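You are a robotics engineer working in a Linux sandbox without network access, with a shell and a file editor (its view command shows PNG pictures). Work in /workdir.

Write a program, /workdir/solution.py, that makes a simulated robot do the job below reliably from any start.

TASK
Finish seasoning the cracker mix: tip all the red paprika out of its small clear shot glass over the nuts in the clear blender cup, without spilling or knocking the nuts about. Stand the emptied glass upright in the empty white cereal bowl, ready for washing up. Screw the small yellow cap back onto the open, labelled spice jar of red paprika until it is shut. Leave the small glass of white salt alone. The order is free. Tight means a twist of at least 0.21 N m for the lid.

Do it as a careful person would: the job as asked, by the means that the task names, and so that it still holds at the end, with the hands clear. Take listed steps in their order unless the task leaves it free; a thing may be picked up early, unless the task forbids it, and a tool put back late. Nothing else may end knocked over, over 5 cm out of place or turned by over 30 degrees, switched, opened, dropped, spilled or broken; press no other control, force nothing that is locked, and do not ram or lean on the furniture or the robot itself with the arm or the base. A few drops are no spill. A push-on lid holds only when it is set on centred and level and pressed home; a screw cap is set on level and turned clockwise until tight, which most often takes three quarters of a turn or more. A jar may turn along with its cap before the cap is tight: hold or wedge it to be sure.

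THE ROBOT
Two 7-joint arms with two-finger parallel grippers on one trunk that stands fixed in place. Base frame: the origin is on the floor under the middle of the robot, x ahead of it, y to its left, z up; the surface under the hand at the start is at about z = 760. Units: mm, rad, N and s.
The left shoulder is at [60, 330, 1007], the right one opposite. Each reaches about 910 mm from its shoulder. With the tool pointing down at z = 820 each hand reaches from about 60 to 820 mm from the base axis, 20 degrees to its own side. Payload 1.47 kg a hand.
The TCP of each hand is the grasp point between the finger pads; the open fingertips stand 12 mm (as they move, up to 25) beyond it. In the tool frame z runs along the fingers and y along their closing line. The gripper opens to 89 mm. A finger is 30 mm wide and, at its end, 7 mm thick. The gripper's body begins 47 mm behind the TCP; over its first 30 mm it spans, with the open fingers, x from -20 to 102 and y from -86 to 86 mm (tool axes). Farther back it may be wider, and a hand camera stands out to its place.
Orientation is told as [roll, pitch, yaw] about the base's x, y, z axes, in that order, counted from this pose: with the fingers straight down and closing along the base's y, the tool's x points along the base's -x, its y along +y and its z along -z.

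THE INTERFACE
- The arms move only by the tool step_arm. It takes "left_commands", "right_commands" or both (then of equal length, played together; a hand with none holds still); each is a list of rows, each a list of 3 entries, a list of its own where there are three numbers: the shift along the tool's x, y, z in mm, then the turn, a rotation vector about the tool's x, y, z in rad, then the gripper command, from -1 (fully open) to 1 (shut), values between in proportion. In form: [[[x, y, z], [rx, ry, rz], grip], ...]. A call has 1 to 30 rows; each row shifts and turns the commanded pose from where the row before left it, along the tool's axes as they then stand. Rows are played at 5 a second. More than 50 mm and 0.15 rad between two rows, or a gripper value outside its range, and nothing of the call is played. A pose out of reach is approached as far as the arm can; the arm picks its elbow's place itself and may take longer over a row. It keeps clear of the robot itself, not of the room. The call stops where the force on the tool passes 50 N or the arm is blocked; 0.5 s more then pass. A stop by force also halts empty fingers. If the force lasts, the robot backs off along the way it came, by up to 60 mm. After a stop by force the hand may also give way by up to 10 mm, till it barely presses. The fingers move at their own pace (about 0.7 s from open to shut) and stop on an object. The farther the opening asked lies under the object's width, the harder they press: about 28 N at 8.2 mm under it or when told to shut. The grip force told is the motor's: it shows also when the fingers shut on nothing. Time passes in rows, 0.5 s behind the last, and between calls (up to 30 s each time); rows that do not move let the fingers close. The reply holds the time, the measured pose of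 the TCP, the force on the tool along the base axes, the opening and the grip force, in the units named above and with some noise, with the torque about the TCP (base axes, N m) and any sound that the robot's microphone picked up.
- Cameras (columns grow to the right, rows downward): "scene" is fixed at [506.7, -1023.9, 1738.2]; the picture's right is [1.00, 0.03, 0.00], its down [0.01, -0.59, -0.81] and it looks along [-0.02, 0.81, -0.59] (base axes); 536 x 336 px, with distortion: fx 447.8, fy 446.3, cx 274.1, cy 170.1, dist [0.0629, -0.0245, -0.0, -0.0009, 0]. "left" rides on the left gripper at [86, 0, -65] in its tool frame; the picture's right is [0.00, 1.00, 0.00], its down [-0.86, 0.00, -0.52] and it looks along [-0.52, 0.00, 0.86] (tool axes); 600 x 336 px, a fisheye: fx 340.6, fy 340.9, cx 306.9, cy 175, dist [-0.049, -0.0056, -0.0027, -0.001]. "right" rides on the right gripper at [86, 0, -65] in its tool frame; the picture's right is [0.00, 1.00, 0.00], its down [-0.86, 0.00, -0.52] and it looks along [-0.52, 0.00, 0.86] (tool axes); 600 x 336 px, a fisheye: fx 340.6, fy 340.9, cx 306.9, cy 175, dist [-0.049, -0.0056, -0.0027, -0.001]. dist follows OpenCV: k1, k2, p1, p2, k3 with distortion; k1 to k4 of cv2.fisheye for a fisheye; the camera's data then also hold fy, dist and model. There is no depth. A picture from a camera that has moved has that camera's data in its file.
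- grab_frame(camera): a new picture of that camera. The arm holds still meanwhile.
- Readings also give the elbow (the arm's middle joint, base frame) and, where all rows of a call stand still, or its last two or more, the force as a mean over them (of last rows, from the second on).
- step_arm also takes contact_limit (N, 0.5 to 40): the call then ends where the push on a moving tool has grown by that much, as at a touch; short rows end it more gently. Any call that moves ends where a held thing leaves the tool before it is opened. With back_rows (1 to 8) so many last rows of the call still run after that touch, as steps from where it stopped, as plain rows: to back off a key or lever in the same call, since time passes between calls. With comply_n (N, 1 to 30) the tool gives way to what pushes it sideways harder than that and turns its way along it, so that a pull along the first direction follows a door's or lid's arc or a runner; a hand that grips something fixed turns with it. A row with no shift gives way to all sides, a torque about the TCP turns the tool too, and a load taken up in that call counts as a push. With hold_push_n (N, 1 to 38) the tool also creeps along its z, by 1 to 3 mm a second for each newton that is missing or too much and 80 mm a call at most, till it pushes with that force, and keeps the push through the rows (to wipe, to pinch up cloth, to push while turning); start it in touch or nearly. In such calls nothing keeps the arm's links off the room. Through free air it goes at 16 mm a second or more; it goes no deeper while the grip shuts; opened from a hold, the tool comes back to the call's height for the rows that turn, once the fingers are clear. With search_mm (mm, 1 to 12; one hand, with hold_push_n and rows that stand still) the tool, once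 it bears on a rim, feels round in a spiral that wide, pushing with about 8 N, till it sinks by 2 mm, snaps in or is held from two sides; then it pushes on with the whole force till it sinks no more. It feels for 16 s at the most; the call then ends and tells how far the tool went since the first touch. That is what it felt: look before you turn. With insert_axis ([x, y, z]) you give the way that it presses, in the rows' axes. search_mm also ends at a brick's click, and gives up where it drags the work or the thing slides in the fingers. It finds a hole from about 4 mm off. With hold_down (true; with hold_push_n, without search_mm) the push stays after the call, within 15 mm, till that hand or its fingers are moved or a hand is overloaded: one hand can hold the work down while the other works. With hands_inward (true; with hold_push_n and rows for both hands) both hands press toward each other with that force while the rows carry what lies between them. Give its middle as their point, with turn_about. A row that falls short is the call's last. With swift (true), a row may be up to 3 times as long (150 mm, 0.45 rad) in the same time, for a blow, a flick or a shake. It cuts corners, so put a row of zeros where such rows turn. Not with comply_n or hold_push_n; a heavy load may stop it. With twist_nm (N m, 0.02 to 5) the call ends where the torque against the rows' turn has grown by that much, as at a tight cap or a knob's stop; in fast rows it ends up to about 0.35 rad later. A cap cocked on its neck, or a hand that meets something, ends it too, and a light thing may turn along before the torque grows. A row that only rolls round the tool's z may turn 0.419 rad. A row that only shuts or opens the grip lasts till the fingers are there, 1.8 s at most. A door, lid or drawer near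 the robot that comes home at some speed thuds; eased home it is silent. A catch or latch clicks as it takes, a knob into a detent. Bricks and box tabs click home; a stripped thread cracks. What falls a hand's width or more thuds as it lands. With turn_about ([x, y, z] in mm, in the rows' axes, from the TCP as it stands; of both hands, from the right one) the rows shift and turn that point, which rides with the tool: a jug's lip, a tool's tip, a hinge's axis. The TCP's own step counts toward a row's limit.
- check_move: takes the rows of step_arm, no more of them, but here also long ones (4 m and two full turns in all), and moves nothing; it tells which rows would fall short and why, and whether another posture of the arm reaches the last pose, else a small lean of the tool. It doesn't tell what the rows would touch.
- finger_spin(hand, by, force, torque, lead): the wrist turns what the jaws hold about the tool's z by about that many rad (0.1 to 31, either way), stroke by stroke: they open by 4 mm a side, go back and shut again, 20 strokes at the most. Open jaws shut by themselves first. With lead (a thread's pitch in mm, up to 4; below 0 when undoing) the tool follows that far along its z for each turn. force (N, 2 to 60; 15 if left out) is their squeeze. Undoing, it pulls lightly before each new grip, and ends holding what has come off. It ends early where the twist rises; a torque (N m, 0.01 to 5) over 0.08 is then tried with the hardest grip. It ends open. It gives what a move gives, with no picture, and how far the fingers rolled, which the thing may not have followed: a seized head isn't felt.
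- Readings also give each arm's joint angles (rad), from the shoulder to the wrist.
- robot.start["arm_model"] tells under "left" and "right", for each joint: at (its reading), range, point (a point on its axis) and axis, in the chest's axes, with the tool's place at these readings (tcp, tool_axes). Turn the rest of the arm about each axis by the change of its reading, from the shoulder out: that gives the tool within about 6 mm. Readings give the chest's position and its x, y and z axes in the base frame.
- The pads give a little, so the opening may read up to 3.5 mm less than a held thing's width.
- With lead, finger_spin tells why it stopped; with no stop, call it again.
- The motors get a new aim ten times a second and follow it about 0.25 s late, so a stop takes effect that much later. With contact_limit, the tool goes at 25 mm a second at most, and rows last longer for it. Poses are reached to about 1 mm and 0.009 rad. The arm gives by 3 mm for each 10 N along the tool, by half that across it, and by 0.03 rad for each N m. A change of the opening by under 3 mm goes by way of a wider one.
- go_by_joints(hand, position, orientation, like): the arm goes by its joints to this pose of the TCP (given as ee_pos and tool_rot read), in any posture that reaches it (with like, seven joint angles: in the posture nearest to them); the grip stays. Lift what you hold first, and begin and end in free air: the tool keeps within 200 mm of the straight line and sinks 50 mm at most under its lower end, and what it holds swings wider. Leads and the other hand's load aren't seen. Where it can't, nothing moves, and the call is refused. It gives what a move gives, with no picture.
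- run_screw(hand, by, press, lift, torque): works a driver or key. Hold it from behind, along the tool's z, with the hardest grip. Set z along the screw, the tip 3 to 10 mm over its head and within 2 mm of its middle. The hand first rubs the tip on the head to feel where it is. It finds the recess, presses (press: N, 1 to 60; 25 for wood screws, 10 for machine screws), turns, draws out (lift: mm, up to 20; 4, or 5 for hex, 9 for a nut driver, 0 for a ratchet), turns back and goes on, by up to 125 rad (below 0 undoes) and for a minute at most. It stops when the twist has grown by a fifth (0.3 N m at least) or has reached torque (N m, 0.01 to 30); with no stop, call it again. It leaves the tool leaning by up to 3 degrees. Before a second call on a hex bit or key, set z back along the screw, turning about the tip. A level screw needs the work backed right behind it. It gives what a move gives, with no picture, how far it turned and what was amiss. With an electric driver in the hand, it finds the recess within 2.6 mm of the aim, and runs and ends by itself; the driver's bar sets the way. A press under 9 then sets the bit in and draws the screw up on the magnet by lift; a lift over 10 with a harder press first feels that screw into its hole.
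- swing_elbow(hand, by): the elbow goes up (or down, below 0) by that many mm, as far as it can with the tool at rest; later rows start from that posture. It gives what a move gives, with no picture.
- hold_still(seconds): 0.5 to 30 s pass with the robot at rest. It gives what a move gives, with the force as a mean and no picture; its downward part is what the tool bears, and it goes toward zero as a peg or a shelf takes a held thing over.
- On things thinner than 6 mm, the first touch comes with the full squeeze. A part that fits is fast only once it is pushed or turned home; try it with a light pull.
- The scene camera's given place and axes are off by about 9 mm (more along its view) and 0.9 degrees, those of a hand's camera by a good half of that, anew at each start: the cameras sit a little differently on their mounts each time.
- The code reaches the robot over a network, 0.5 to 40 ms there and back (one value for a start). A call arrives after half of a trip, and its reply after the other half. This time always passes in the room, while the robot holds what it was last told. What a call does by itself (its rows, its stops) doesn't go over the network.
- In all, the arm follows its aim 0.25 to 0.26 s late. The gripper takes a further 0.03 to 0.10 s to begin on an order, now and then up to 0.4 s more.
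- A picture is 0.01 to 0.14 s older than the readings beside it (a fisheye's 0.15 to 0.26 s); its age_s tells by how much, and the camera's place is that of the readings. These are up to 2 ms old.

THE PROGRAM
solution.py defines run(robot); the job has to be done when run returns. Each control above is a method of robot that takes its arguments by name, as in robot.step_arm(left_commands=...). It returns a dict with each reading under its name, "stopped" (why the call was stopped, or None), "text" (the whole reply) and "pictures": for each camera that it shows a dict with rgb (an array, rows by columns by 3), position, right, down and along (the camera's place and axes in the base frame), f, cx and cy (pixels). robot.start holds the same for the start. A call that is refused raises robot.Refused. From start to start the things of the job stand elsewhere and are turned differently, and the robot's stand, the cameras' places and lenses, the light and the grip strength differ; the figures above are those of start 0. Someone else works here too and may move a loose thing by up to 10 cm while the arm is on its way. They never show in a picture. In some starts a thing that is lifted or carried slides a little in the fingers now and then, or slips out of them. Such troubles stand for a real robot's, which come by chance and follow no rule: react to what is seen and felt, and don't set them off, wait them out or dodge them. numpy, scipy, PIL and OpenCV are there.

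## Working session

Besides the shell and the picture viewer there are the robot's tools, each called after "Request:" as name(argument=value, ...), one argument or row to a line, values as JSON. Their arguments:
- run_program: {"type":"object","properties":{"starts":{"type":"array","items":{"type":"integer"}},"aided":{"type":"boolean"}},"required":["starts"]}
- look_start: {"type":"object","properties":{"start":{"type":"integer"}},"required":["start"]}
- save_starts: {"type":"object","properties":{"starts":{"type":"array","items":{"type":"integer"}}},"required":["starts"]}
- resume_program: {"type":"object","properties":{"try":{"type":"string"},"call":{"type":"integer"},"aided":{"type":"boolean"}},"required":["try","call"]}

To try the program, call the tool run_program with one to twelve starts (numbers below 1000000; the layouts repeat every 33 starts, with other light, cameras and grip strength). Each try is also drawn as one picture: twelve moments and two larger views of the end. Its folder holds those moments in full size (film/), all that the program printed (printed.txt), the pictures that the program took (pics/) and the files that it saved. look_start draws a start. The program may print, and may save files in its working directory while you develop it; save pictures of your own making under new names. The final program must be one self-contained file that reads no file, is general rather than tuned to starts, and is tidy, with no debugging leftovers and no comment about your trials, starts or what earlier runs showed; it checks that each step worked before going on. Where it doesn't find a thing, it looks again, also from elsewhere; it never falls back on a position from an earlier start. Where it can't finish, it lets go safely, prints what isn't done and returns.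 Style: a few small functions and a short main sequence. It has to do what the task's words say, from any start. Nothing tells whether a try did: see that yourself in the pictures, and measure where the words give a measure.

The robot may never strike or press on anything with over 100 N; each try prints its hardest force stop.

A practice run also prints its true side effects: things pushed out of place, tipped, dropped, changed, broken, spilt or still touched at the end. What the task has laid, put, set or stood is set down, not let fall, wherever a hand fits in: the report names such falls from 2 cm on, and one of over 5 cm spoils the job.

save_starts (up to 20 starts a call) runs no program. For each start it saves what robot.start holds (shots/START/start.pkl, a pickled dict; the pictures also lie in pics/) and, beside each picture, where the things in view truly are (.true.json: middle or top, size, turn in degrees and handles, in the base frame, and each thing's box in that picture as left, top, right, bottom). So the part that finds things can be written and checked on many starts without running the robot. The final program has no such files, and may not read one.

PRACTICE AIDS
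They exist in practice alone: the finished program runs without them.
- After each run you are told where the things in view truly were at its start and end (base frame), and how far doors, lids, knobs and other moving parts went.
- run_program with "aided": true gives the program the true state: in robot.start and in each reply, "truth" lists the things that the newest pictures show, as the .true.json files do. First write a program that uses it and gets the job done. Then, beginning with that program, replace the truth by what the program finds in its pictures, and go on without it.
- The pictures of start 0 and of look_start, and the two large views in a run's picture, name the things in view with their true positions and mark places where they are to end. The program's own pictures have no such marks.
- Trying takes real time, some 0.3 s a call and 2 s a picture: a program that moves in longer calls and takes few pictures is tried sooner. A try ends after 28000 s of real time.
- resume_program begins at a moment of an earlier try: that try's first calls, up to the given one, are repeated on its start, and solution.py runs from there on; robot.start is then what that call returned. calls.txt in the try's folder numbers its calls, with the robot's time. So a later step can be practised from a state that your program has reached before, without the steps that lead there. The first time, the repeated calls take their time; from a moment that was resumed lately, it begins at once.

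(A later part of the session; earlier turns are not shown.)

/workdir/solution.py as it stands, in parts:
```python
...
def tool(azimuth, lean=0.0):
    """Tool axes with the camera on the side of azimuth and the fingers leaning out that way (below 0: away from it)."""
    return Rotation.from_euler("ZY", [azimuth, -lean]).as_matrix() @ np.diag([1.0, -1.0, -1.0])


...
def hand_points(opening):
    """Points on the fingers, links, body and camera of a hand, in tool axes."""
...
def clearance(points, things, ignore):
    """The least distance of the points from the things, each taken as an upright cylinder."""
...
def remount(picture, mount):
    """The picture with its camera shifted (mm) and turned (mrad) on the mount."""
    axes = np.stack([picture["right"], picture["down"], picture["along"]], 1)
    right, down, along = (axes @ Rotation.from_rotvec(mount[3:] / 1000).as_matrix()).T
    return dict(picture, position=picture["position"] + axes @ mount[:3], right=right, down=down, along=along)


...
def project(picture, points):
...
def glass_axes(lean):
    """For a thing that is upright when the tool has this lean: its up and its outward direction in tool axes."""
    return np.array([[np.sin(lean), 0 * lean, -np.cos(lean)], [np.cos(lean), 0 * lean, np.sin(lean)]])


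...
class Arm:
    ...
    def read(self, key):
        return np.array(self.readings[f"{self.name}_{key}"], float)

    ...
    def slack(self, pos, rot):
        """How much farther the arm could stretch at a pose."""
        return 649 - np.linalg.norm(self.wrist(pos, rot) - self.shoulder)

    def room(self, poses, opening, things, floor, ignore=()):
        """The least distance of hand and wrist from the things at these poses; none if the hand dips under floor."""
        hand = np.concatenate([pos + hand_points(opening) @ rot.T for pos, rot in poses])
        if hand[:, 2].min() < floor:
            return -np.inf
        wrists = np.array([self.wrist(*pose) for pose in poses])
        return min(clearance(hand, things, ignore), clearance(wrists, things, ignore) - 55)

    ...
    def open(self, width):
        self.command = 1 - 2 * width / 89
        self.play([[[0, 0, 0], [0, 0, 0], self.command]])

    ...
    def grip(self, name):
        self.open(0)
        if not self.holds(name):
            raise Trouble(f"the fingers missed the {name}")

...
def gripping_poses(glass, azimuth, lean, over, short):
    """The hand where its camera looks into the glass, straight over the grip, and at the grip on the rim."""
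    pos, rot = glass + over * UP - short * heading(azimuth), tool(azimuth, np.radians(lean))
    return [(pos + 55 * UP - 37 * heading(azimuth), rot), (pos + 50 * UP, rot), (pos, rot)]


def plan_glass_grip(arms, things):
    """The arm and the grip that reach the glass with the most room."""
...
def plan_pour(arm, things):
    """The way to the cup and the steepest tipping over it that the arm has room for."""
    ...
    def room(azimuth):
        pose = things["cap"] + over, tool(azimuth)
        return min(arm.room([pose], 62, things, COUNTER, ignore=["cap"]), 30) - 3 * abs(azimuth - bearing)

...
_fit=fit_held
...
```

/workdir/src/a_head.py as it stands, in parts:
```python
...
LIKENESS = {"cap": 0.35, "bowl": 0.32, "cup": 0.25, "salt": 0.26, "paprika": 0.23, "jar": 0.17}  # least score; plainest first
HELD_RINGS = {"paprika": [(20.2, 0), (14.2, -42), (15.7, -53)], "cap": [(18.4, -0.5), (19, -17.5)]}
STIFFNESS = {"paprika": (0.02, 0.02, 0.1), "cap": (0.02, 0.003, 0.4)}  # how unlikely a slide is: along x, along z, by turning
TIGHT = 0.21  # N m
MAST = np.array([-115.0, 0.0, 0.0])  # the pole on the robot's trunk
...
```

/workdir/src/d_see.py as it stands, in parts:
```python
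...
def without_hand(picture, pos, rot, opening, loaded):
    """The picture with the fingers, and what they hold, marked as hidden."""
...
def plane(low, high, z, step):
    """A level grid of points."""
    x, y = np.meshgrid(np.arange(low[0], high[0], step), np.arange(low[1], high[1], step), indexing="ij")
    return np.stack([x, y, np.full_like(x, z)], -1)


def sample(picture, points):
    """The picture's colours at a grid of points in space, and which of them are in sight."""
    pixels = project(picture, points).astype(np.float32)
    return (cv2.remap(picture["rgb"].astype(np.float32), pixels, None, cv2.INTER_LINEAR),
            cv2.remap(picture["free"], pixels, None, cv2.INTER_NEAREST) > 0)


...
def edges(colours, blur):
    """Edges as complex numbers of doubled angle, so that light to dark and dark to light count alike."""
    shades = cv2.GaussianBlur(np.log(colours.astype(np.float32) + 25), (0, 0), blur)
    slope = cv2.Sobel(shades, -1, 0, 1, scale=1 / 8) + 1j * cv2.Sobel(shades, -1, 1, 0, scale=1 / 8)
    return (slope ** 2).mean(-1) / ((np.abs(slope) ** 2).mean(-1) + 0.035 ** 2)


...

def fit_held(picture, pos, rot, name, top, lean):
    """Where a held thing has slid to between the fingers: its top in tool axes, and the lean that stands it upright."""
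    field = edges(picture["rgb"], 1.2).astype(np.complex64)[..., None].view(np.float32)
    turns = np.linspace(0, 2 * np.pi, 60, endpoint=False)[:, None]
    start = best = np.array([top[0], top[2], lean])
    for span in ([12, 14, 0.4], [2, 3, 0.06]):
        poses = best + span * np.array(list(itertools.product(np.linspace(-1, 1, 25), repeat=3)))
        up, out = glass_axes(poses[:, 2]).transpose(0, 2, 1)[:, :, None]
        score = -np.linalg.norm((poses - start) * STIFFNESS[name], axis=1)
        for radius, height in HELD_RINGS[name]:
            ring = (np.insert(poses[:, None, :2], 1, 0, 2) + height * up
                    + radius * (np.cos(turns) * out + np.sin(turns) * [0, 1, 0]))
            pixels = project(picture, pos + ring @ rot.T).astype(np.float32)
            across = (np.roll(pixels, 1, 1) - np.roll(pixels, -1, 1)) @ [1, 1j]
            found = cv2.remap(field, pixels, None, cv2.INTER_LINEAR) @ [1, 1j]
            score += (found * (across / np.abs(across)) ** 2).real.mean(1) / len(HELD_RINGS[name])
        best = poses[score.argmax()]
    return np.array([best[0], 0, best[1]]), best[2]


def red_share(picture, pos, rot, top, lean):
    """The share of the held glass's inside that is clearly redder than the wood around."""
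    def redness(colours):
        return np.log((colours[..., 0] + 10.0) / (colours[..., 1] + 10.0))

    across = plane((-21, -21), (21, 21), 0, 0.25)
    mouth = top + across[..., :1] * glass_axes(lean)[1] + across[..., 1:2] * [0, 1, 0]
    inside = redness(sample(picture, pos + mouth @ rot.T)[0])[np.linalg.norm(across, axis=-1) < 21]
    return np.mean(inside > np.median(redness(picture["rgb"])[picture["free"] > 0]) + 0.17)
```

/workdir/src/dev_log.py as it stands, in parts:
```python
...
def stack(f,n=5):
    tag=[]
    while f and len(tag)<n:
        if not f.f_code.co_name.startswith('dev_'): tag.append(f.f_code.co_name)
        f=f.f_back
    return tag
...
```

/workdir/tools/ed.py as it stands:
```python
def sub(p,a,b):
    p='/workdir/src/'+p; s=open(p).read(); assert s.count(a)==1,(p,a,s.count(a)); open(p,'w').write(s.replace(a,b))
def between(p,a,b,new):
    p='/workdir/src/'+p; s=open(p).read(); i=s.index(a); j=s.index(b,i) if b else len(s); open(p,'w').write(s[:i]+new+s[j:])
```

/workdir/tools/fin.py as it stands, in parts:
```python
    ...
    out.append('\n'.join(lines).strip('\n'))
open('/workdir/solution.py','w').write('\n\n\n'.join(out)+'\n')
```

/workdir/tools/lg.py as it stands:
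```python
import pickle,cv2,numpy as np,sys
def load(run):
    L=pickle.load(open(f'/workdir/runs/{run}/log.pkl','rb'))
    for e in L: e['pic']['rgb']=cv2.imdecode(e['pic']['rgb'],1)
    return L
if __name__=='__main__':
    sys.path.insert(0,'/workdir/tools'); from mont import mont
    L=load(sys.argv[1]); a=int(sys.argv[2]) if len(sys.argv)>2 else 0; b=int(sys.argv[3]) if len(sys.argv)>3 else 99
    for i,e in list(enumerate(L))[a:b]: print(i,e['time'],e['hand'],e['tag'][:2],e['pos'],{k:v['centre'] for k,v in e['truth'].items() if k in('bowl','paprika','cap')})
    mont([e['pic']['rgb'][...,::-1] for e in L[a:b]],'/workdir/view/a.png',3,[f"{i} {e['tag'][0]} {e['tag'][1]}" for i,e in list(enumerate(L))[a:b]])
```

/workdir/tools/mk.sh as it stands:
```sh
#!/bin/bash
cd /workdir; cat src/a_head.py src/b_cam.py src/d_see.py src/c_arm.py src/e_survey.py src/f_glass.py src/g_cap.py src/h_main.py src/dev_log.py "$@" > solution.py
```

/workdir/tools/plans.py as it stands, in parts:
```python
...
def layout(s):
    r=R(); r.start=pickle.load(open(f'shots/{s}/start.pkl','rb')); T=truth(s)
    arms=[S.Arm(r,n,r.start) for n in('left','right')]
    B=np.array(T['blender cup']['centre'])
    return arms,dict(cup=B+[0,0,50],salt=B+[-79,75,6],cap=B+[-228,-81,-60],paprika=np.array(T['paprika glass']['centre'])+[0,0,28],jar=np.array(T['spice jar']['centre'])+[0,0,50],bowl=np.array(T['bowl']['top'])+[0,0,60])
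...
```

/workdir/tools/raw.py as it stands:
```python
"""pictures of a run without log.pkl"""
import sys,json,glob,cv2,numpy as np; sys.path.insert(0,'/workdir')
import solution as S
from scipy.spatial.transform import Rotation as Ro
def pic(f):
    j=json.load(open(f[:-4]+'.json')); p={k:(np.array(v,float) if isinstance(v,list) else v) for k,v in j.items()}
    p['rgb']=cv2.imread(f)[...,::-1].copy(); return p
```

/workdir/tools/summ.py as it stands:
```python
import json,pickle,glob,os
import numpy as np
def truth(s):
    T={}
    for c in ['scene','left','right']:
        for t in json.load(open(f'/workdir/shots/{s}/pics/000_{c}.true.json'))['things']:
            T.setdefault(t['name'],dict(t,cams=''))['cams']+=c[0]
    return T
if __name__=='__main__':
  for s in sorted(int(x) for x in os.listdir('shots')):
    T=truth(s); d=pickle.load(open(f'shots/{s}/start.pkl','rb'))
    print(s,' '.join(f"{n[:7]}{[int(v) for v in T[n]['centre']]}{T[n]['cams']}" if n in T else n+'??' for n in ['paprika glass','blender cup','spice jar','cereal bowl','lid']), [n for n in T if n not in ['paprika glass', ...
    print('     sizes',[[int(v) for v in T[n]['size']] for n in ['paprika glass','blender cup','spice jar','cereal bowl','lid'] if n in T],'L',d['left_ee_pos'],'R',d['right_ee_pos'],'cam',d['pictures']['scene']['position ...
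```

```bash
cd /workdir && cat tools/plans.py | head -40; cat tools/pourplan3.py; python3 - <<'EOF'
import sys; sys.path[:0]=['/workdir']
import solution as S, numpy as np
from scipy.spatial import cKDTree
t=np.linspace(0,2*np.pi,240)
prof=[(np.interp(z,[768,775,795,828],[34,45,61,73.5]),z) for z in np.linspace(768,828,31)]+[(75.5,828),(75,824)]
bowl=np.array([[r*np.cos(a),r*np.sin(a),z] for r,z in prof for a in t]); T=cKDTree(bowl)
H=S.hand_points(57)
for lean in (45,50,55):
  for over in (2,-2,-6,-10,-14):
    short={45:2,50:5,55:7}[lean]
    rot=S.tool(0,np.radians(lean)); pos=np.array([-short,0,824+over]); top=rot.T@([0,0,824]-pos)
    o=[]
    for tl in (lean,lean-5):
        r=S.tool(0,np.radians(tl)); foot=top-56*S.glass_axes(np.radians(lean))[0]; p=np.array([0,0,768])-r@foot
        P=p+H@r.T; dist=np.min([T.query(P+[0,0,dz])[0] for dz in np.arange(0,30,2)],0); o.append((round(dist.min(),1),H[dist.argmin()].round().tolist()))
    print(lean,over,'top',top.round(1)[[0,2]],'len',round(min((top[0]+15)/np.sin(np.radians(lean)),(22-top[2])/np.cos(np.radians(lean))),1),o)
EOF
```

```text
import sys; sys.path[:0]=['/workdir','/workdir/tools']
import solution as S, pickle, numpy as np, time
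from summ import truth
np.set_printoptions(suppress=True,linewidth=200)
class R: pass
def layout(s):
    r=R(); r.start=pickle.load(open(f'shots/{s}/start.pkl','rb')); T=truth(s)
    arms=[S.Arm(r,n,r.start) for n in('left','right')]
    B=np.array(T['blender cup']['centre'])
    return arms,dict(cup=B+[0,0,50],salt=B+[-79,75,6],cap=B+[-228,-81,-60],paprika=np.array(T['paprika glass']['centre'])+[0,0,28],jar=np.array(T['spice jar']['centre'])+[0,0,50],bowl=np.array(T['bowl']['top'])+[0,0,60])
if __name__=='__main__':
  for s in range(33):
    arms,th=layout(s)
    t=time.time()
    try:
        a,az,lean,off=S.plan_glass_grip(arms,th); pos=th['paprika']+off; rot=S.tool(az,lean)
        o=f"{a.name[0]} az {np.degrees(az):4.0f} lean {np.degrees(lean):.0f} slack {a.slack(pos,rot):4.0f} gap {a.room([(pos,rot),(pos+S.hover(rot),rot)],57,th,789,['paprika']):3.0f}"
    except S.Trouble as e: o=str(e)
    P=S.plan_jar_hold(arms,th)
    if P:
        h,c,az,q=P[0]; f,l=S.stroke(c,th['jar'],az); pl=S.forward(h.model,q[None])[2][0]+h.chest
        o+=f" | jar {th['jar'][:2]} {h.name[0]} az {np.degrees(az):4.0f} s {f-l:.1f} q {q.round(1)} E{pl[3].round()} W{pl[4].round()} n{len(P)}"
    print(s,o,round(time.time()-t,1))
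import sys; sys.path[:0]=['/workdir','/workdir/tools']
import solution as S, numpy as np
from plans import layout
np.set_printoptions(precision=0,suppress=True,linewidth=200)
for s in range(33):
    arms,th=layout(s)
    a,az,lean,off=S.plan_glass_grip(arms,th); rot=S.tool(az,lean); o=''
    a.can_follow=lambda P:min(a.slack(*p) for p in P)>0
    for piv,deep in ((0,0),(10,0),(16,0),(16,11)):
        got=[]; S.note=lambda *x:got.append(x[1:])
        a.lean=lean-np.radians(piv); a.top=rot.T@-off-deep*S.glass_axes(lean)[0]
        try:
            c,t=S.plan_pour(a,th); lip=t[-1][0]+t[-1][1]@(a.top+19*S.glass_axes(a.lean)[1])
            o+=f" | {got[0][0]} {got[0][1]:2} {got[0][2]:4.0f} over {lip[2]-888:.0f} strain {S.easy_posture(a.model,t[-1][0]-a.chest,t[-1][1])[0]:.1f}"
        except S.Trouble: o+=' | NONE'
    print(s,a.name[0],round(np.degrees(lean)),th['cup'][:2],o)
45 2 top [-0.   2.8] len 21.2 [(np.float64(15.1), [-23.0, -50.0, -47.0]), (np.float64(20.2), [-23.0, -50.0, -47.0])]
45 -2 top [2.8 0. ] len 25.2 [(np.float64(11.1), [-23.0, -50.0, -47.0]), (np.float64(16.4), [-23.0, -50.0, -47.0])]
45 -6 top [ 5.7 -2.8] len 29.2 [(np.float64(7.2), [-23.0, -50.0, -47.0]), (np.float64(12.7), [-23.0, 50.0, -47.0])]
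45 -10 top [ 8.5 -5.7] len 33.2 [(np.float64(3.5), [-23.0, -50.0, -47.0]), (np.float64(9.2), [-23.0, 50.0, -47.0])]
45 -14 top [11.3 -8.5] len 37.2 [(np.float64(1.4), [-23.0, 50.0, -47.0]), (np.float64(6.3), [-23.0, 50.0, -47.0])]
50 2 top [1.7 5.1] len 21.8 [(np.float64(10.6), [-23.0, -50.0, -47.0]), (np.float64(15.5), [-23.0, 50.0, -47.0])]
50 -2 top [4.7 2.5] len 25.8 [(np.float64(6.6), [-23.0, -50.0, -47.0]), (np.float64(11.6), [-23.0, -50.0, -47.0])]
50 -6 top [ 7.8 -0. ] len 29.8 [(np.float64(2.7), [-23.0, -50.0, -47.0]), (np.float64(7.7), [-23.0, -50.0, -47.0])]
50 -10 top [10.9 -2.6] len 33.8 [(np.float64(1.0), [-23.0, -50.0, -47.0]), (np.float64(4.1), [-23.0, -50.0, -47.0])]
50 -14 top [13.9 -5.2] len 37.8 [(np.float64(0.4), [-29.0, 22.0, -60.0]), (np.float64(1.9), [-23.0, -50.0, -47.0])]
55 2 top [2.4 6.9] len 21.2 [(np.float64(6.4), [-23.0, -50.0, -47.0]), (np.float64(11.0), [-23.0, -50.0, -47.0])]
55 -2 top [5.7 4.6] len 25.2 [(np.float64(2.7), [-23.0, -50.0, -47.0]), (np.float64(7.0), [-23.0, -50.0, -47.0])]
55 -6 top [8.9 2.3] len 29.2 [(np.float64(0.7), [-29.0, -11.0, -60.0]), (np.float64(3.0), [-23.0, -50.0, -47.0])]
55 -10 top [12.2 -0. ] len 33.2 [(np.float64(0.7), [-29.0, -11.0, -60.0]), (np.float64(1.0), [-23.0, -50.0, -47.0])]
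55 -14 top [15.5 -2.3] len 37.2 [(np.float64(0.5), [-23.0, 39.0, -47.0]), (np.float64(1.0), [-23.0, 50.0, -47.0])]
```

```bash
cd /workdir/tools && python3 - <<'EOF'
from h3 import *
last=None
for run in sorted({d['run'] for d in D}):
    ds=[d for d in D if d['run']==run]
    T=np.array([d['T'] for d in ds]); nominal=ds[0]['top']
    if nominal is None: continue
    up=glass_axes(ds[0]['lean'])[0]
    sl=(T-nominal)@up
    if np.abs(sl).max()>4 or np.ptp([d['L'] for d in ds])>0.15: print(run,nominal.round(0),[(d['i'],d['tag'][0][:5],round(s),round(np.degrees(d['L']))) for d,s in zip(ds,sl)])
EOF
grep -h "left the tool\|slipped" ../runs/*/printed.txt | cut -c1-120 | sort | uniq -c; grep -l "left the tool\|slipped" ../runs/*/printed.txt; ls ../runs | wc -l
```

```text
016_start8 [-0. -0.  8.] [(14, 'check', 0, 60), (15, 'sight', 0, 60), (16, 'check', 0, 60), (17, 'check', 2, 44), (18, 'sight', 1, 45), (19, 'sight', 2, 48), (20, 'check', 2, 48)]
017_start0 [ 0. -1.  8.] [(38, 'check', -12, 60), (39, 'sight', -13, 59), (40, 'check', -13, 59), (41, 'pour', -10, 48), (42, 'pour', -11, 48), (43, 'check', -10, 45), (44, 'sight', -10, 40), (45, 'sight', -10, 39), (46, 'check', -10, 39)]
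017_start14 [ 5.  0. -3.] [(14, 'check', 0, 45), (15, 'sight', 0, 45), (16, 'check', 1, 45), (17, 'pour', 1, 41), (18, 'pour', 1, 41), (19, 'check', 0, 41), (20, 'sight', 0, 39), (21, 'sight', 0, 36), (22, 'check', 0, 36)]
017_start2 [ 6.  0. -3.] [(14, 'check', -5, 45), (15, 'sight', -5, 45), (16, 'check', -5, 45), (17, 'pour', -5, 45), (18, 'pour', -5, 45), (19, 'check', -4, 36), (20, 'sight', -4, 38), (21, 'sight', -4, 42), (22, 'check', -4, 42)]
018_start115 [3. 0. 7.] [(14, 'check', 0, 55), (15, 'sight', 0, 55), (16, 'check', 0, 55), (17, 'sight', 1, 49), (18, 'pour', 1, 49), (19, 'check', 1, 49), (20, 'sight', 1, 46), (21, 'sight', 2, 40), (22, 'check', 2, 40)]
020_start149 [2. 0. 7.] [(14, 'check', 1, 55), (15, 'sight', 0, 54), (16, 'check', 0, 54), (17, 'sight', 0, 54), (18, 'pour', 0, 54), (19, 'check', 1, 49), (20, 'sight', 0, 46), (21, 'sight', 1, 44), (22, 'check', 1, 44)]
020_start154 [2. 1. 7.] [(14, 'check', 1, 55), (15, 'sight', 0, 55), (16, 'check', 0, 55), (17, 'sight', 0, 54), (18, 'pour', 1, 54), (19, 'check', 1, 47), (20, 'sight', 1, 45), (21, 'sight', 1, 43), (22, 'check', 1, 43)]
022_start165 [2. 0. 7.] [(14, 'check', -12, 55), (15, 'sight', -12, 55), (16, 'check', -12, 55), (17, 'sight', -11, 47), (18, 'pour', -11, 45), (19, 'check', -11, 39), (20, 'sight', -11, 40), (21, 'sight', -10, 39), (22, 'check', -10, 39)]
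022_start171 [ 3. -0.  7.] [(14, 'check', 1, 55), (15, 'sight', 1, 55), (16, 'check', 1, 55), (17, 'sight', 1, 51), (18, 'pour', 1, 50), (19, 'check', 1, 49), (20, 'sight', 1, 47), (21, 'sight', 1, 44), (22, 'check', 1, 44)]
022_start192 [2. 0. 7.] [(14, 'check', 0, 55), (15, 'sight', 0, 53), (16, 'check', 0, 53), (17, 'sight', 0, 51), (18, 'pour', -1, 51), (19, 'check', -1, 50), (20, 'sight', -1, 48), (21, 'sight', -1, 46), (22, 'check', -1, 46)]
024_start210 [ 1. -0.  8.] [(14, 'check', -11, 44), (15, 'sight', -11, 45), (16, 'check', -11, 45), (17, 'sight', -10, 45), (18, 'check', -10, 42), (19, 'sight', -11, 42), (20, 'check', -11, 42), (21, 'sight', -11, 41), (22, 'check', -11, 38), (23, 'sight', -11, 40), (24, 'check', -11, 40), (25, 'sight', -11, 34), (26, 'check', -11, 35), (27, 'sight', -10, 37), (28, 'sight', -11, 32), (29, 'check', -11, 32)]
      1 Trouble: the left arm was stopped: stopped in row 8 (left hand): the held thing left the tool; the commanded pose is now
      1 Trouble: the right arm was stopped: stopped in row 8 (right hand): the held thing left the tool; the commanded pose is n
      1 [89] at ['season:833', 'pick_glass:565', 'take:471', 'move:415'] ["left joints allow a turn about the tool's z of: [2.61
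      1 [93] at ['season:833', 'pick_glass:565', 'take:471', 'move:415'] ["right joints allow a turn about the tool's z of: [4.7
../runs/020_start136/printed.txt
../runs/022_start197/printed.txt
75
```

```bash
cd /workdir && cat > tools/pourplan4.py <<'EOF'
import sys,re; sys.path[:0]=['/workdir','/workdir/tools']
import numpy as np, types
src=open('/workdir/solution.py').read()
if len(sys.argv)>1: src=re.sub(r'grips = \(\(.*\)\)','grips = '+sys.argv[1],src)
S=types.ModuleType('solution'); exec(src,S.__dict__); sys.modules['solution']=S
from plans import layout
np.set_printoptions(precision=0,suppress=True,linewidth=200)
for s in range(33):
    arms,th=layout(s)
    try: a,grip=S.plan_glass_grip(arms,th)
    except S.Trouble as e: print(s,e); continue
    P=S.gripping_poses(th['paprika'],*grip); pos,rot=P[2]; lean=np.radians(grip[1]); o=''
    a.can_follow=lambda P:min(a.slack(*p) for p in P)>0
    a.load='paprika'
    for piv,deep in ((0,0),(10,0),(18,0),(18,12),(28,0)):
        got=[]; S.note=lambda *x:got.append(x[1:])
        a.lean=lean-np.radians(piv); a.top=rot.T@(th['paprika']-pos)-deep*S.glass_axes(lean)[0]
        try:
            c,t=S.plan_pour(a,th); lip=t[-1][0]+t[-1][1]@(a.top+19*S.glass_axes(a.lean)[1])
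            o+=f"|{got[0][0]} {got[0][1]:2} {got[0][2]:3.0f} {lip[2]-888:.0f}"
        except S.Trouble: o+='|NONE'
    print(s,a.name[0],grip[1:3],f"sl {a.slack(pos,rot):.0f} room {a.room(P,54,th,789,['paprika']):.0f}",o)
EOF
(python3 tools/pourplan4.py '((45,-8,2),(50,-6,5),(55,-5,7),(60,-2,7),(55,2,7),(60,4,7))[:4]' > /tmp/a.txt &  python3 tools/pourplan4.py > /tmp/b.txt; wait); cat /tmp/a.txt; cut -c1-200 /tmp/b.txt | awk 'NR<=3||/60,|45,|50,|no hand/'
```

```text
0 l (60, -2) sl 7 room 1 |150  0  35 17|150  9  35 33|150 27  35 43|150 27  35 55|137 18  35 36
1 l (55, -5) sl 98 room 23 |150  0  35 23|150 18  35 36|143 27  35 35|143 18  35 47|NONE
2 l (55, -5) sl 53 room 9 |150  0  35 23|150 18  35 36|143 27  35 35|143 18  35 47|NONE
3 l (55, -5) sl 175 room 13 |150  0  35 23|150 18  35 36|143 27  35 35|143 18  35 47|NONE
4 l (55, -5) sl 66 room 26 |150  0  35 23|150 18  35 36|143 27  35 35|143 18  35 47|NONE
5 r (55, -5) sl 132 room 22 |150  0 -35 23|150 18 -35 36|143 27 -35 35|143 18 -35 47|NONE
6 l (60, -2) sl 21 room 22 |150  0  35 17|150  9  35 33|150 27  35 43|150 27  35 55|137 18  35 36
7 r (55, -5) sl 175 room 25 |150  0 -35 23|150 18  35 36|143 27  35 35|143 18  35 47|NONE
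8 r (60, -2) sl 12 room 12 |150  0 -35 17|150  9 -35 33|150 27 -35 43|150 27 -35 55|137 18 -35 36
9 r (55, -5) sl 86 room 22 |150  0 -35 23|150 18 -35 36|143 27 -35 35|143 18 -35 47|NONE
10 l (55, -5) sl 39 room 18 |150  0  35 23|150 18  35 36|143 27  35 35|143 18  35 47|NONE
11 l (55, -5) sl 229 room 23 |150  0  35 23|150 18  35 36|143 27  35 35|143 18  35 47|NONE
12 r (60, -2) sl 26 room 20 |150  0 -35 17|150  9  35 33|150 27  35 43|150 27  35 55|137 18  35 36
13 r (55, -5) sl 172 room 26 |150  0 -35 23|150 18 -35 36|143 27 -35 35|143 18 -35 47|NONE
14 r (55, -5) sl 124 room 26 |150  0 -35 23|150 18 -35 36|143 27 -35 35|143 18 -35 47|NONE
15 l (55, -5) sl 179 room 23 |150  0  35 23|150 18  35 36|143 27  35 35|143 18  35 47|NONE
16 r (60, -2) sl 10 room 14 |150  0 -35 17|150  9 -35 33|150 27 -35 43|150 27 -35 55|137 18 -35 36
17 l (55, -5) sl 130 room 24 |150  0  35 23|150 18  35 36|143 27  35 35|143 18  35 47|NONE
18 r (55, -5) sl 62 room 22 |150  0 -20 23|150 18 -35 36|143 27 -35 35|143 18 -35 47|NONE
19 r (55, -5) sl 143 room 24 |150  0 -35 23|150 18 -35 36|143 27 -35 35|143 18 -35 47|NONE
20 r (60, -2) sl 43 room 33 |150  0 -35 17|150  9 -35 33|150 27 -35 43|150 27 -35 55|137 18 -35 36
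21 r (55, -5) sl 123 room 26 |150  0 -35 23|150 18  35 36|143 27  35 35|143 18  35 47|NONE
22 r (55, -5) sl 108 room 38 |150  0 -35 23|150 18 -35 36|143 27 -35 35|143 18 -35 47|NONE
23 l (55, -5) sl 25 room 15 |150  0  35 23|150 18  35 36|143 27  35 35|143 18  35 47|NONE
24 l (55, -5) sl 68 room 23 |150  0  50 23|150 18 -50 36|143 27 -50 35|143 18 -50 47|NONE
25 l (60, -2) sl 21 room 14 |150  0  35 17|150  9  35 33|150 27  35 43|150 27  35 55|137 18  35 36
26 l (55, -5) sl 48 room 22 |150  0  35 23|150 18  35 36|143 27  35 35|143 18  35 47|NONE
27 r (60, -2) sl 32 room 25 |150  0 -35 17|150  9 -35 33|150 27 -35 43|150 27 -35 55|137 18 -35 36
28 l (55, -5) sl 174 room 22 |150  0  35 23|150 18  50 36|143 27  50 35|143 18  50 47|NONE
29 r (55, -5) sl 123 room 25 |150  0 -35 23|150 18 -35 36|143 27 -35 35|143 18 -35 47|NONE
30 r (55, -5) sl 110 room 26 |150  0 -35 23|150 18 -35 36|143 27 -35 35|143 18 -35 47|NONE
31 l (55, -5) sl 127 room 23 |150  0  35 23|150 18  35 36|143 27  35 35|143 18  35 47|NONE
32 r (55, -5) sl 108 room 24 |150  0 -35 23|150 18 -35 36|143 27 -35 35|143 18 -35 47|NONE
0 l (55, 2) sl 3 room 2 |150  0  35 29|150 18  35 43|143 18  35 42|143 18  35 53|NONE
1 l (55, 2) sl 109 room 22 |150  0  35 29|150 18  35 43|143 18  35 42|143 18  35 53|NONE
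2 l (55, 2) sl 53 room 9 |150  0  35 29|150 18  35 43|143 18  35 42|143 18  35 53|NONE
```

```bash
cd /workdir && python3 - <<'EOF'
import sys; sys.path[:0]=['/workdir','/workdir/tools']
import solution as S, numpy as np
from plans import layout
np.set_printoptions(precision=0,suppress=True,linewidth=200)
for s in (0,2,8):
    arms,th=layout(s); print(s,th['paprika'],th['cup'])
    for g in ((45,-8,2),(50,-6,5),(55,-5,7),(55,2,7),(60,-2,7),(60,4,7),(65,0,7)):
        best=[]
        for a in arms:
            for az in np.arange(-90,91,3):
                P=S.gripping_poses(th['paprika'],np.radians(az),*g); sl=a.slack(*P[2])
                if sl>-1: best.append((min(sl,a.room(P,54,th,789,['paprika'])),a,az,sl,P))
        if not best: print('  ',g,None); continue
        m,a,az,sl,P=max(best,key=lambda b:b[0]); H=S.hand_points(54); o=[]
        for pos,rot in P:
            c=[S.clearance((pos+h@rot.T)[None],th,['paprika']) for h in H]; o.append((round(min(c)),H[np.argmin(c)].round().tolist()))
        print('  ',g,a.name,az,round(sl),o,'low',(P[2][0]+H@P[2][1].T)[:,2].min().round())
EOF
```

```text
0 [894. 123. 816.] [748. 101. 888.]
   (45, -8, 2) left -42 -1 [(2, [-8.0, 63.0, -46.0]), (9, [-8.0, 75.0, -55.0]), (8, [-25.0, 53.0, -108.0])] low 781.0
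   (50, -6, 5) left -48 1 [(1, [-8.0, 75.0, -47.0]), (4, [-8.0, 75.0, -55.0]), (3, [-8.0, 75.0, -55.0])] low 784.0
   (55, -5, 7) left -51 2 [(1, [-8.0, 75.0, -47.0]), (2, [-8.0, 75.0, -55.0]), (2, [-8.0, 75.0, -55.0])] low 785.0
   (55, 2, 7) left -51 3 [(5, [-8.0, 75.0, -47.0]), (5, [-8.0, 75.0, -47.0]), (2, [-8.0, 75.0, -55.0])] low 792.0
   (60, -2, 7) left -51 7 [(1, [-8.0, 75.0, -47.0]), (2, [-8.0, 75.0, -55.0]), (2, [-8.0, 75.0, -55.0])] low 789.0
   (60, 4, 7) left -51 8 [(4, [-8.0, 75.0, -47.0]), (3, [-8.0, 75.0, -55.0]), (2, [-8.0, 75.0, -55.0])] low 795.0
   (65, 0, 7) left -54 4 [(7, [0.0, 75.0, -47.0]), (4, [-8.0, 75.0, -55.0]), (4, [-8.0, 75.0, -55.0])] low 792.0
2 [791.  97. 844.] [698.  51. 888.]
   (45, -8, 2) left -78 26 [(24, [16.0, 34.0, 22.0]), (8, [16.0, 41.0, 10.0]), (7, [16.0, 41.0, 10.0])] low 809.0
   (50, -6, 5) left -75 40 [(24, [16.0, 34.0, 22.0]), (9, [5.0, 41.0, 10.0]), (8, [16.0, 41.0, 10.0])] low 812.0
   (55, -5, 7) left -84 14 [(30, [16.0, 34.0, 22.0]), (12, [5.0, 41.0, 10.0]), (9, [16.0, 41.0, 10.0])] low 813.0
   (55, 2, 7) left -84 14 [(32, [16.0, 34.0, 22.0]), (13, [5.0, 41.0, 10.0]), (9, [16.0, 41.0, 10.0])] low 820.0
   (60, -2, 7) left -84 15 [(32, [16.0, 34.0, 22.0]), (12, [5.0, 41.0, 10.0]), (9, [16.0, 41.0, 10.0])] low 817.0
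   (60, 4, 7) left -84 15 [(34, [5.0, 34.0, 22.0]), (14, [5.0, 34.0, 22.0]), (9, [16.0, 41.0, 10.0])] low 823.0
   (65, 0, 7) left -84 15 [(33, [5.0, 34.0, 22.0]), (13, [5.0, 41.0, 10.0]), (10, [16.0, 41.0, 10.0])] low 820.0
8 [895. -47. 816.] [748.  51. 888.]
   (45, -8, 2) None
   (50, -6, 5) right 6 0 [(9, [-8.0, -75.0, -55.0]), (25, [-25.0, -53.0, -97.0]), (10, [-32.0, -50.0, -150.0])] low 784.0
   (55, -5, 7) right -3 2 [(-2, [-35.0, -43.0, -85.0]), (9, [-35.0, -43.0, -108.0]), (-13, [-32.0, -50.0, -150.0])] low 785.0
   (55, 2, 7) right 18 11 [(15, [-8.0, -75.0, -47.0]), (30, [-8.0, -75.0, -55.0]), (30, [-8.0, -75.0, -55.0])] low 792.0
   (60, -2, 7) right 18 12 [(12, [-8.0, -75.0, -55.0]), (28, [-8.0, -75.0, -55.0]), (28, [-8.0, -75.0, -55.0])] low 789.0
   (60, 4, 7) right 18 13 [(14, [-8.0, -75.0, -55.0]), (29, [-8.0, -75.0, -55.0]), (28, [-8.0, -75.0, -55.0])] low 795.0
   (65, 0, 7) right 30 12 [(31, [0.0, -75.0, -47.0]), (32, [-8.0, -75.0, -55.0]), (32, [-8.0, -75.0, -55.0])] low 792.0
```

```bash
cd /workdir && python3 - <<'EOF'
import sys; sys.path.insert(0,'tools')
from ed import sub,between
sub('a_head.py','''HELD_RINGS = {"paprika": [(20.2, 0), (14.2, -42), (15.7, -53)], "cap": [(18.4, -0.5), (19, -17.5)]}
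STIFFNESS = {"paprika": (0.02, 0.02, 0.1), "cap": (0.02, 0.003, 0.4)}  # how unlikely a slide is: along x, along z, by turning
''','''HELD_RINGS = {"paprika": [(19.2, 0), (15.3, -37)], "cap": [(18.4, -0.5), (19, -17.5)]}
STIFFNESS = {"paprika": (0.008, 0.01, 0.05, 0.1), "cap": (0.003, 0.02, 0.05, 0.4)}  # against slides: up, out, across, turning
''')
between('d_see.py','def fit_held','def red_share','''def fit_held(picture, pos, rot, name, top, lean):
    """Where a held thing has slid to between the fingers: its top in tool axes, and the lean that stands it upright."""
    field = edges(picture["rgb"], 1.2).astype(np.complex64)[..., None].view(np.float32)
    turns = np.linspace(0, 2 * np.pi, 60, endpoint=False)[:, None]
    ways, best = np.r_[glass_axes(lean), [[0, 1, 0]]], np.zeros(4)
    for spans, counts in (((20, 8, 1.5, 0.6), (15, 15, 5, 25)), ((2.5, 1, 0.4, 0.05), (7, 7, 3, 7))):
        slides = best + np.array(list(itertools.product(*(np.linspace(-s, s, n) for s, n in zip(spans, counts)))))
        tops = top + slides[:, None, :3] @ ways
        up, out = glass_axes(lean + slides[:, 3]).transpose(0, 2, 1)[:, :, None]
        score = -np.linalg.norm(slides * STIFFNESS[name], axis=1)
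        for radius, height in HELD_RINGS[name]:
            ring = tops + height * up + radius * (np.cos(turns) * out + np.sin(turns) * [0, 1, 0])
            pixels = project(picture, pos + ring @ rot.T).astype(np.float32)
            across = (np.roll(pixels, 1, 1) - np.roll(pixels, -1, 1)) @ [1, 1j]
            found = cv2.remap(field, pixels, None, cv2.INTER_LINEAR) @ [1, 1j]
            score += (found * (across / np.abs(across)) ** 2).real.mean(1) / len(HELD_RINGS[name])
        best = slides[score.argmax()]
    return (top + best[:3] @ ways) * [1, 0, 1], lean + best[3]


''')
EOF
bash tools/mk.sh; cat > tools/h8.py <<'EOF'
from h3 import *
E=[d for d in D if d['run']>='016' and 'check_load' in d['tag'] and d['top'] is not None]
def one(run):
    out_=[]
    for d in [d for d in E if d['run']==run]:
        if 'take' in d['tag']: t,l=d['top'],d['lean']
        t,l=S._fit(d['pic'],d['pos'],d['rot'],'paprika',t,l)
        up,out=glass_axes(d['L']); e=t-d['T']; out_.append([e@up,e@out,np.degrees(l-d['L']),*t,l])
    return out_
if __name__=='__main__':
    R=np.concatenate(Pool(2).map(one,sorted({d['run'] for d in E})))
    print(len(R),'mean',R[:,:3].mean(0),'sd',R[:,:3].std(0))
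    for d,r in zip(E,R):
        if abs(r[0])>4 or abs(r[2])>7: print('    ',d['run'],d['i'],r[:3],d['T'],np.degrees(d['L']).round(),d['tilt'],round(d['own']))
    pickle.dump({(d['run'],d['i']):(r[3:6],r[6]) for d,r in zip(E,R)},open('/workdir/exp/fits.pkl','wb'))
EOF
cat > tools/h9.py <<'EOF'
import sys,glob,numpy as np; sys.path[:0]=['/workdir','/workdir/tools']
import solution as S, lg
np.set_printoptions(suppress=True,precision=1,linewidth=200)
from multiprocessing import Pool
def one(d):
    run=d.split('/')[-1]; o=[]
    try: L=lg.load(run)
    except Exception: return []
    for i,e in enumerate(L):
        t=e['truth'].get('cap')
        if e['loaded'] and t and t['time']==e['time'] and e['tag'][0] in('check_load','screw_cap') and np.linalg.norm(np.array(t['centre'])-e['pos'])<40 and e['mount'] is not None:
            p=S.remount(e['pic'],e['mount']); c=e['rot'].T@(np.array(t['centre'])-e['pos'])
            top,l=(np.array([0,0,8.]),0.) if e['tag'][0]=='screw_cap' else (e['top'],e['lean'])
            top,l=S._fit(p,e['pos'],e['rot'],'cap',top,l)
            o.append((run,i,e['tag'][0]=='screw_cap',*(top-9*S.glass_axes(l)[0]-c)[[0,2]],np.degrees(l),t['tilt'],c[2]))
    return o
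R=sum(Pool(2).map(one,sorted(glob.glob('/workdir/runs/01[6-9]*')+glob.glob('/workdir/runs/02*'))),[])
for k in (0,1):
    A=np.array([r[3:] for r in R if r[2]==k]); print(len(A),A.mean(0),A.std(0))
for r in R:
    if abs(r[3])>2 or abs(r[4])>3 or abs(r[5])>3 or r[7]>21: print(r[:3],np.array(r[3:]))
EOF
cd tools; python3 h8.py; python3 h9.py
```

```text
152 mean [ 0.6 -0.5 -0.3] sd [1.2 1.  2.3]
     017_start2 22 [ 3.5 -3.9 -9.2] [4.5 1.7 1.2] 42.0 4 38
     022_start171 19 [-0.5 -1.1 -7.5] [ 3.9 -2.3  7. ] 49.0 49 0
     022_start197 36 [ 0.7 -1.9 -7.6] [ 4.1 -1.4  8.3] 55.0 3 52
     024_start206 21 [-0.7 -2.  -8.8] [ 3.8 -1.8  9.1] 56.0 3 53
     024_start210 20 [ 4.5  0.7 -1.6] [-12.   -1.7   9.3] 42.0 9 33
     024_start210 22 [ 4.4  2.6 -0. ] [-12.2  -2.7   8.2] 38.0 38 0
     024_start210 24 [ 5.   0.  -3.1] [-11.1  -2.1   9.7] 40.0 7 33
87 [-0.   0.5 -1.   0.2 17.5] [0.8 0.6 1.1 0.4 3.2]
30 [-0.1  1.1 -1.2  0.1 17.1] [0.7 3.4 1.2 0.2 0.5]
('016_start11', 28, False) [-1.2  0.7 -2.7  0.  22.4]
('016_start8', 28, False) [-0.3  0.1 -2.3  1.  27.1]
('018_start115', 30, False) [ 0.8  0.5 -3.6  1.  26.3]
('020_start136', 64, False) [ 1.1  0.8 -1.   1.  27. ]
('020_start136', 68, False) [ 0.6  0.7 -1.5  1.  27.1]
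('020_start149', 30, False) [-0.5  0.1 -3.7  1.  21.9]
('020_start154', 30, False) [-0.3 -0.5 -1.9  0.  27.5]
('022_start169', 26, False) [ 2.4  1.1  0.   0.  15.4]
('022_start170', 26, False) [ 2.1 -1.   0.   0.  17.4]
('022_start171', 30, False) [-0.   0.8 -2.   0.  27.1]
('022_start194', 30, False) [ 0.2  0.6 -0.4  1.  26.3]
('022_start195', 30, False) [-1.3  2.  -3.2  1.  10. ]
('022_start195', 31, True) [-2.2 19.3  4.8  0.  16.8]
```

```bash
cd /workdir && python3 - <<'EOF'
import sys; sys.path.insert(0,'tools')
from ed import sub,between
sub('d_see.py','((20, 8, 1.5, 0.6), (15, 15, 5, 25)), ((2.5, 1, 0.4, 0.05), (7, 7, 3, 7))','((13, 8, 1.5, 0.6), (13, 15, 5, 25)), ((2, 1, 0.4, 0.05), (7, 7, 3, 7))')
EOF
bash tools/mk.sh; cd tools; python3 h8.py; python3 h9.py | head -3;  python3 h9.py | grep True; cat > h10.py <<'EOF'
from h3 import *
import raw
F=pickle.load(open('/workdir/exp/fits.pkl','rb'))
E=[d for d in D if (d['run'],d['i']) in F and ('has_paprika' in d['tag'] or d['run']<'017' and d['own']<5 and d['own']>-5)]
for d in E: d['fit']=F[d['run'],d['i']]
# the unaided try's pictures, with the mount of the aided try on the same start
import lg
for run,old,ns in (('023_start210','024_start210',('069','075','092','098','114','120','136')),('023_start206','024_start206',('069','075','093','099','116'))):
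    e=lg.load(old)[14]; A=e['rot'].T@np.stack([e['pic'][k] for k in('right','down','along')],1); off=e['rot'].T@(e['pic']['position']-e['pos']); t,l=e['top'],e['lean']
    for n in ns:
        p=raw.pic(f'/workdir/runs/{run}/pics/{n}_right.png'); rot=np.stack([p[k] for k in('right','down','along')],1)@A.T; pos=p['position']-rot@off
        p=S.without_hand(S.remount(p,e['mount']),pos,rot,40,True); t,l=S._fit(p,pos,rot,'paprika',t,l); print(run,n,t,round(np.degrees(l)))
        if rot[2,2]<-.99: E.append(dict(run=run,i=int(n),pic=p,pos=pos,rot=rot,fit=(t,l)))
def stat(d,blur,w):
    top,lean=d['fit']; p=d['pic']
    c=cv2.GaussianBlur(p['rgb'].astype(np.float32),(0,0),blur); red=np.log((c[...,0]+10)/(c[...,1]+10))
    a=S.plane((-21,-w),(21,w),0,.25); m=top+a[...,:1]*glass_axes(lean)[1]+a[...,1:2]*[0,1,0]
    v=S.sample(dict(p,rgb=red),d['pos']+m@d['rot'].T)[0]
    return v.max()-np.median(red[p['free']>0])
rows=[(d['run'],d['i'],[stat(d,b,w) for b,w in((.7,8),(1,8),(1.4,8),(1,14))]) for d in E]
np.set_printoptions(precision=2)
for r in sorted(rows,key=lambda r:-r[2][1])[:24]: print(r[0],r[1],np.array(r[2]))
print(len(rows))
EOF
python3 h10.py
```

```text
152 mean [ 0.6 -0.5 -0.3] sd [1.2 1.  2.3]
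     017_start2 22 [ 3.6 -3.8 -9.2] [4.5 1.7 1.2] 42.0 4 38
     022_start171 19 [-0.4 -1.1 -7.5] [ 3.9 -2.3  7. ] 49.0 49 0
     022_start197 36 [ 1.2 -1.8 -7.6] [ 4.1 -1.4  8.3] 55.0 3 52
     024_start206 21 [-0.2 -2.  -8.8] [ 3.8 -1.8  9.1] 56.0 3 53
     024_start210 22 [ 4.8  2.8 -0. ] [-12.2  -2.7   8.2] 38.0 38 0
     024_start210 24 [ 5.2  0.1 -3.1] [-11.1  -2.1   9.7] 40.0 7 33
87 [ 0.   0.5 -1.   0.2 17.5] [0.8 0.7 1.2 0.4 3.2]
30 [-0.   0.5 -1.4  0.1 17.1] [0.6 0.7 0.5 0.2 0.5]
('016_start11', 28, False) [-0.7  0.1 -2.7  0.  22.4]
023_start210 069 [-7.4  0.  13.9] 50
023_start210 075 [-6.7  0.  12.3] 47
023_start210 092 [-6.3  0.  10.8] 37
023_start210 098 [-4.2  0.  10.5] 38
023_start210 114 [-6.4  0.   9.8] 36
023_start210 120 [-3.7  0.   9.9] 38
023_start210 136 [-3.9  0.   9.7] 38
023_start206 069 [ 6.  -0.   5.3] 50
023_start206 075 [3.4 0.  6.9] 54
023_start206 093 [7.6 0.  3.8] 33
023_start206 099 [7.6 0.  3.8] 33
023_start206 116 [6.6 0.  3.9] 23
017_start2 16 [0.5  0.44 0.39 0.44]
017_start0 40 [0.43 0.4  0.38 0.4 ]
017_start20 16 [0.43 0.38 0.34 0.38]
017_start25 16 [0.4  0.37 0.34 0.37]
017_start9 16 [0.39 0.35 0.32 0.35]
017_start14 16 [0.37 0.34 0.3  0.34]
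016_start8 17 [0.35 0.33 0.32 0.33]
017_start2 19 [0.39 0.31 0.24 0.31]
017_start0 43 [0.3  0.28 0.25 0.28]
024_start210 18 [0.27 0.24 0.19 0.24]
017_start14 19 [0.19 0.17 0.14 0.17]
016_start5 17 [0.13 0.12 0.11 0.12]
023_start210 114 [0.15 0.12 0.09 0.13]
024_start210 26 [0.13 0.11 0.09 0.11]
023_start210 92 [0.13 0.11 0.09 0.11]
020_start153 19 [0.11 0.1  0.1  0.12]
023_start210 136 [0.13 0.1  0.08 0.12]
017_start20 19 [0.11 0.1  0.1  0.1 ]
022_start197 33 [0.11 0.1  0.09 0.1 ]
024_start210 22 [0.13 0.1  0.09 0.11]
023_start206 116 [0.11 0.1  0.09 0.1 ]
018_start115 19 [0.1  0.09 0.08 0.09]
020_start144 19 [0.09 0.09 0.08 0.09]
023_start206 93 [0.1  0.09 0.07 0.09]
50
```

```bash
cd /workdir/tools && python3 - <<'EOF'
import glob,pickle,numpy as np
n=0
for f in sorted(glob.glob('/workdir/runs/0*/log.pkl')):
    L=pickle.load(open(f,'rb')); first={}; done=set(); n+=1
    for i,e in enumerate(L):
        if not isinstance(e,dict) or 'truth' not in e: break
        if e.get('load'): done.add(e['load'])
        if e.get('loaded') and 'load' not in e: done|={'paprika','cap'}
        for k,t in e['truth'].items():
            if k in done: continue
            c=np.array(t['centre'],float); first.setdefault(k,c)
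            if np.linalg.norm((c-first[k])[:2])>8: print(f.split('/')[-2],k,i,e['tag'][:2],first[k],c); done.add(k)
print(n)
EOF
```

```text
012_start0 paprika 12 ['sight', 'pour'] [894. 123. 788.] [619. 143. 958.]
012_start0 cap 23 ['sight', 'hold_jar'] [520.  20. 769.] [380. 427. 970.]
012_start25 paprika 12 ['sight', 'pour'] [793.  88. 788.] [524. 149. 961.]
012_start25 cap 23 ['sight', 'hold_jar'] [420.  20. 769.] [ 378. -201.  968.]
012_start3 paprika 12 ['sight', 'pour'] [689. 152. 816.] [574.  93. 959.]
012_start7 paprika 12 ['sight', 'pour'] [717. -55. 816.] [530. -24. 968.]
014_start11 paprika 12 ['sight', 'pour'] [719. 285. 816.] [543. 186. 970.]
014_start11 cap 21 ['sight', 'hold_jar'] [420.  70. 769.] [467. 473. 980.]
014_start3 paprika 12 ['sight', 'pour'] [689. 152. 816.] [595.  96. 969.]
014_start3 cap 21 ['sight', 'hold_jar'] [470. -30. 769.] [472. 320. 973.]
014_start7 paprika 12 ['sight', 'pour'] [717. -55. 816.] [551.  -8. 969.]
014_start7 cap 21 ['sight', 'hold_jar'] [420. -30. 769.] [471. 323. 972.]
014_start8 paprika 12 ['sight', 'pour'] [895. -47. 788.] [644.  -6. 956.]
020_start136 paprika 14 ['survey', 'run'] [835. 145. 816.] [864. 157. 805.]
52
```

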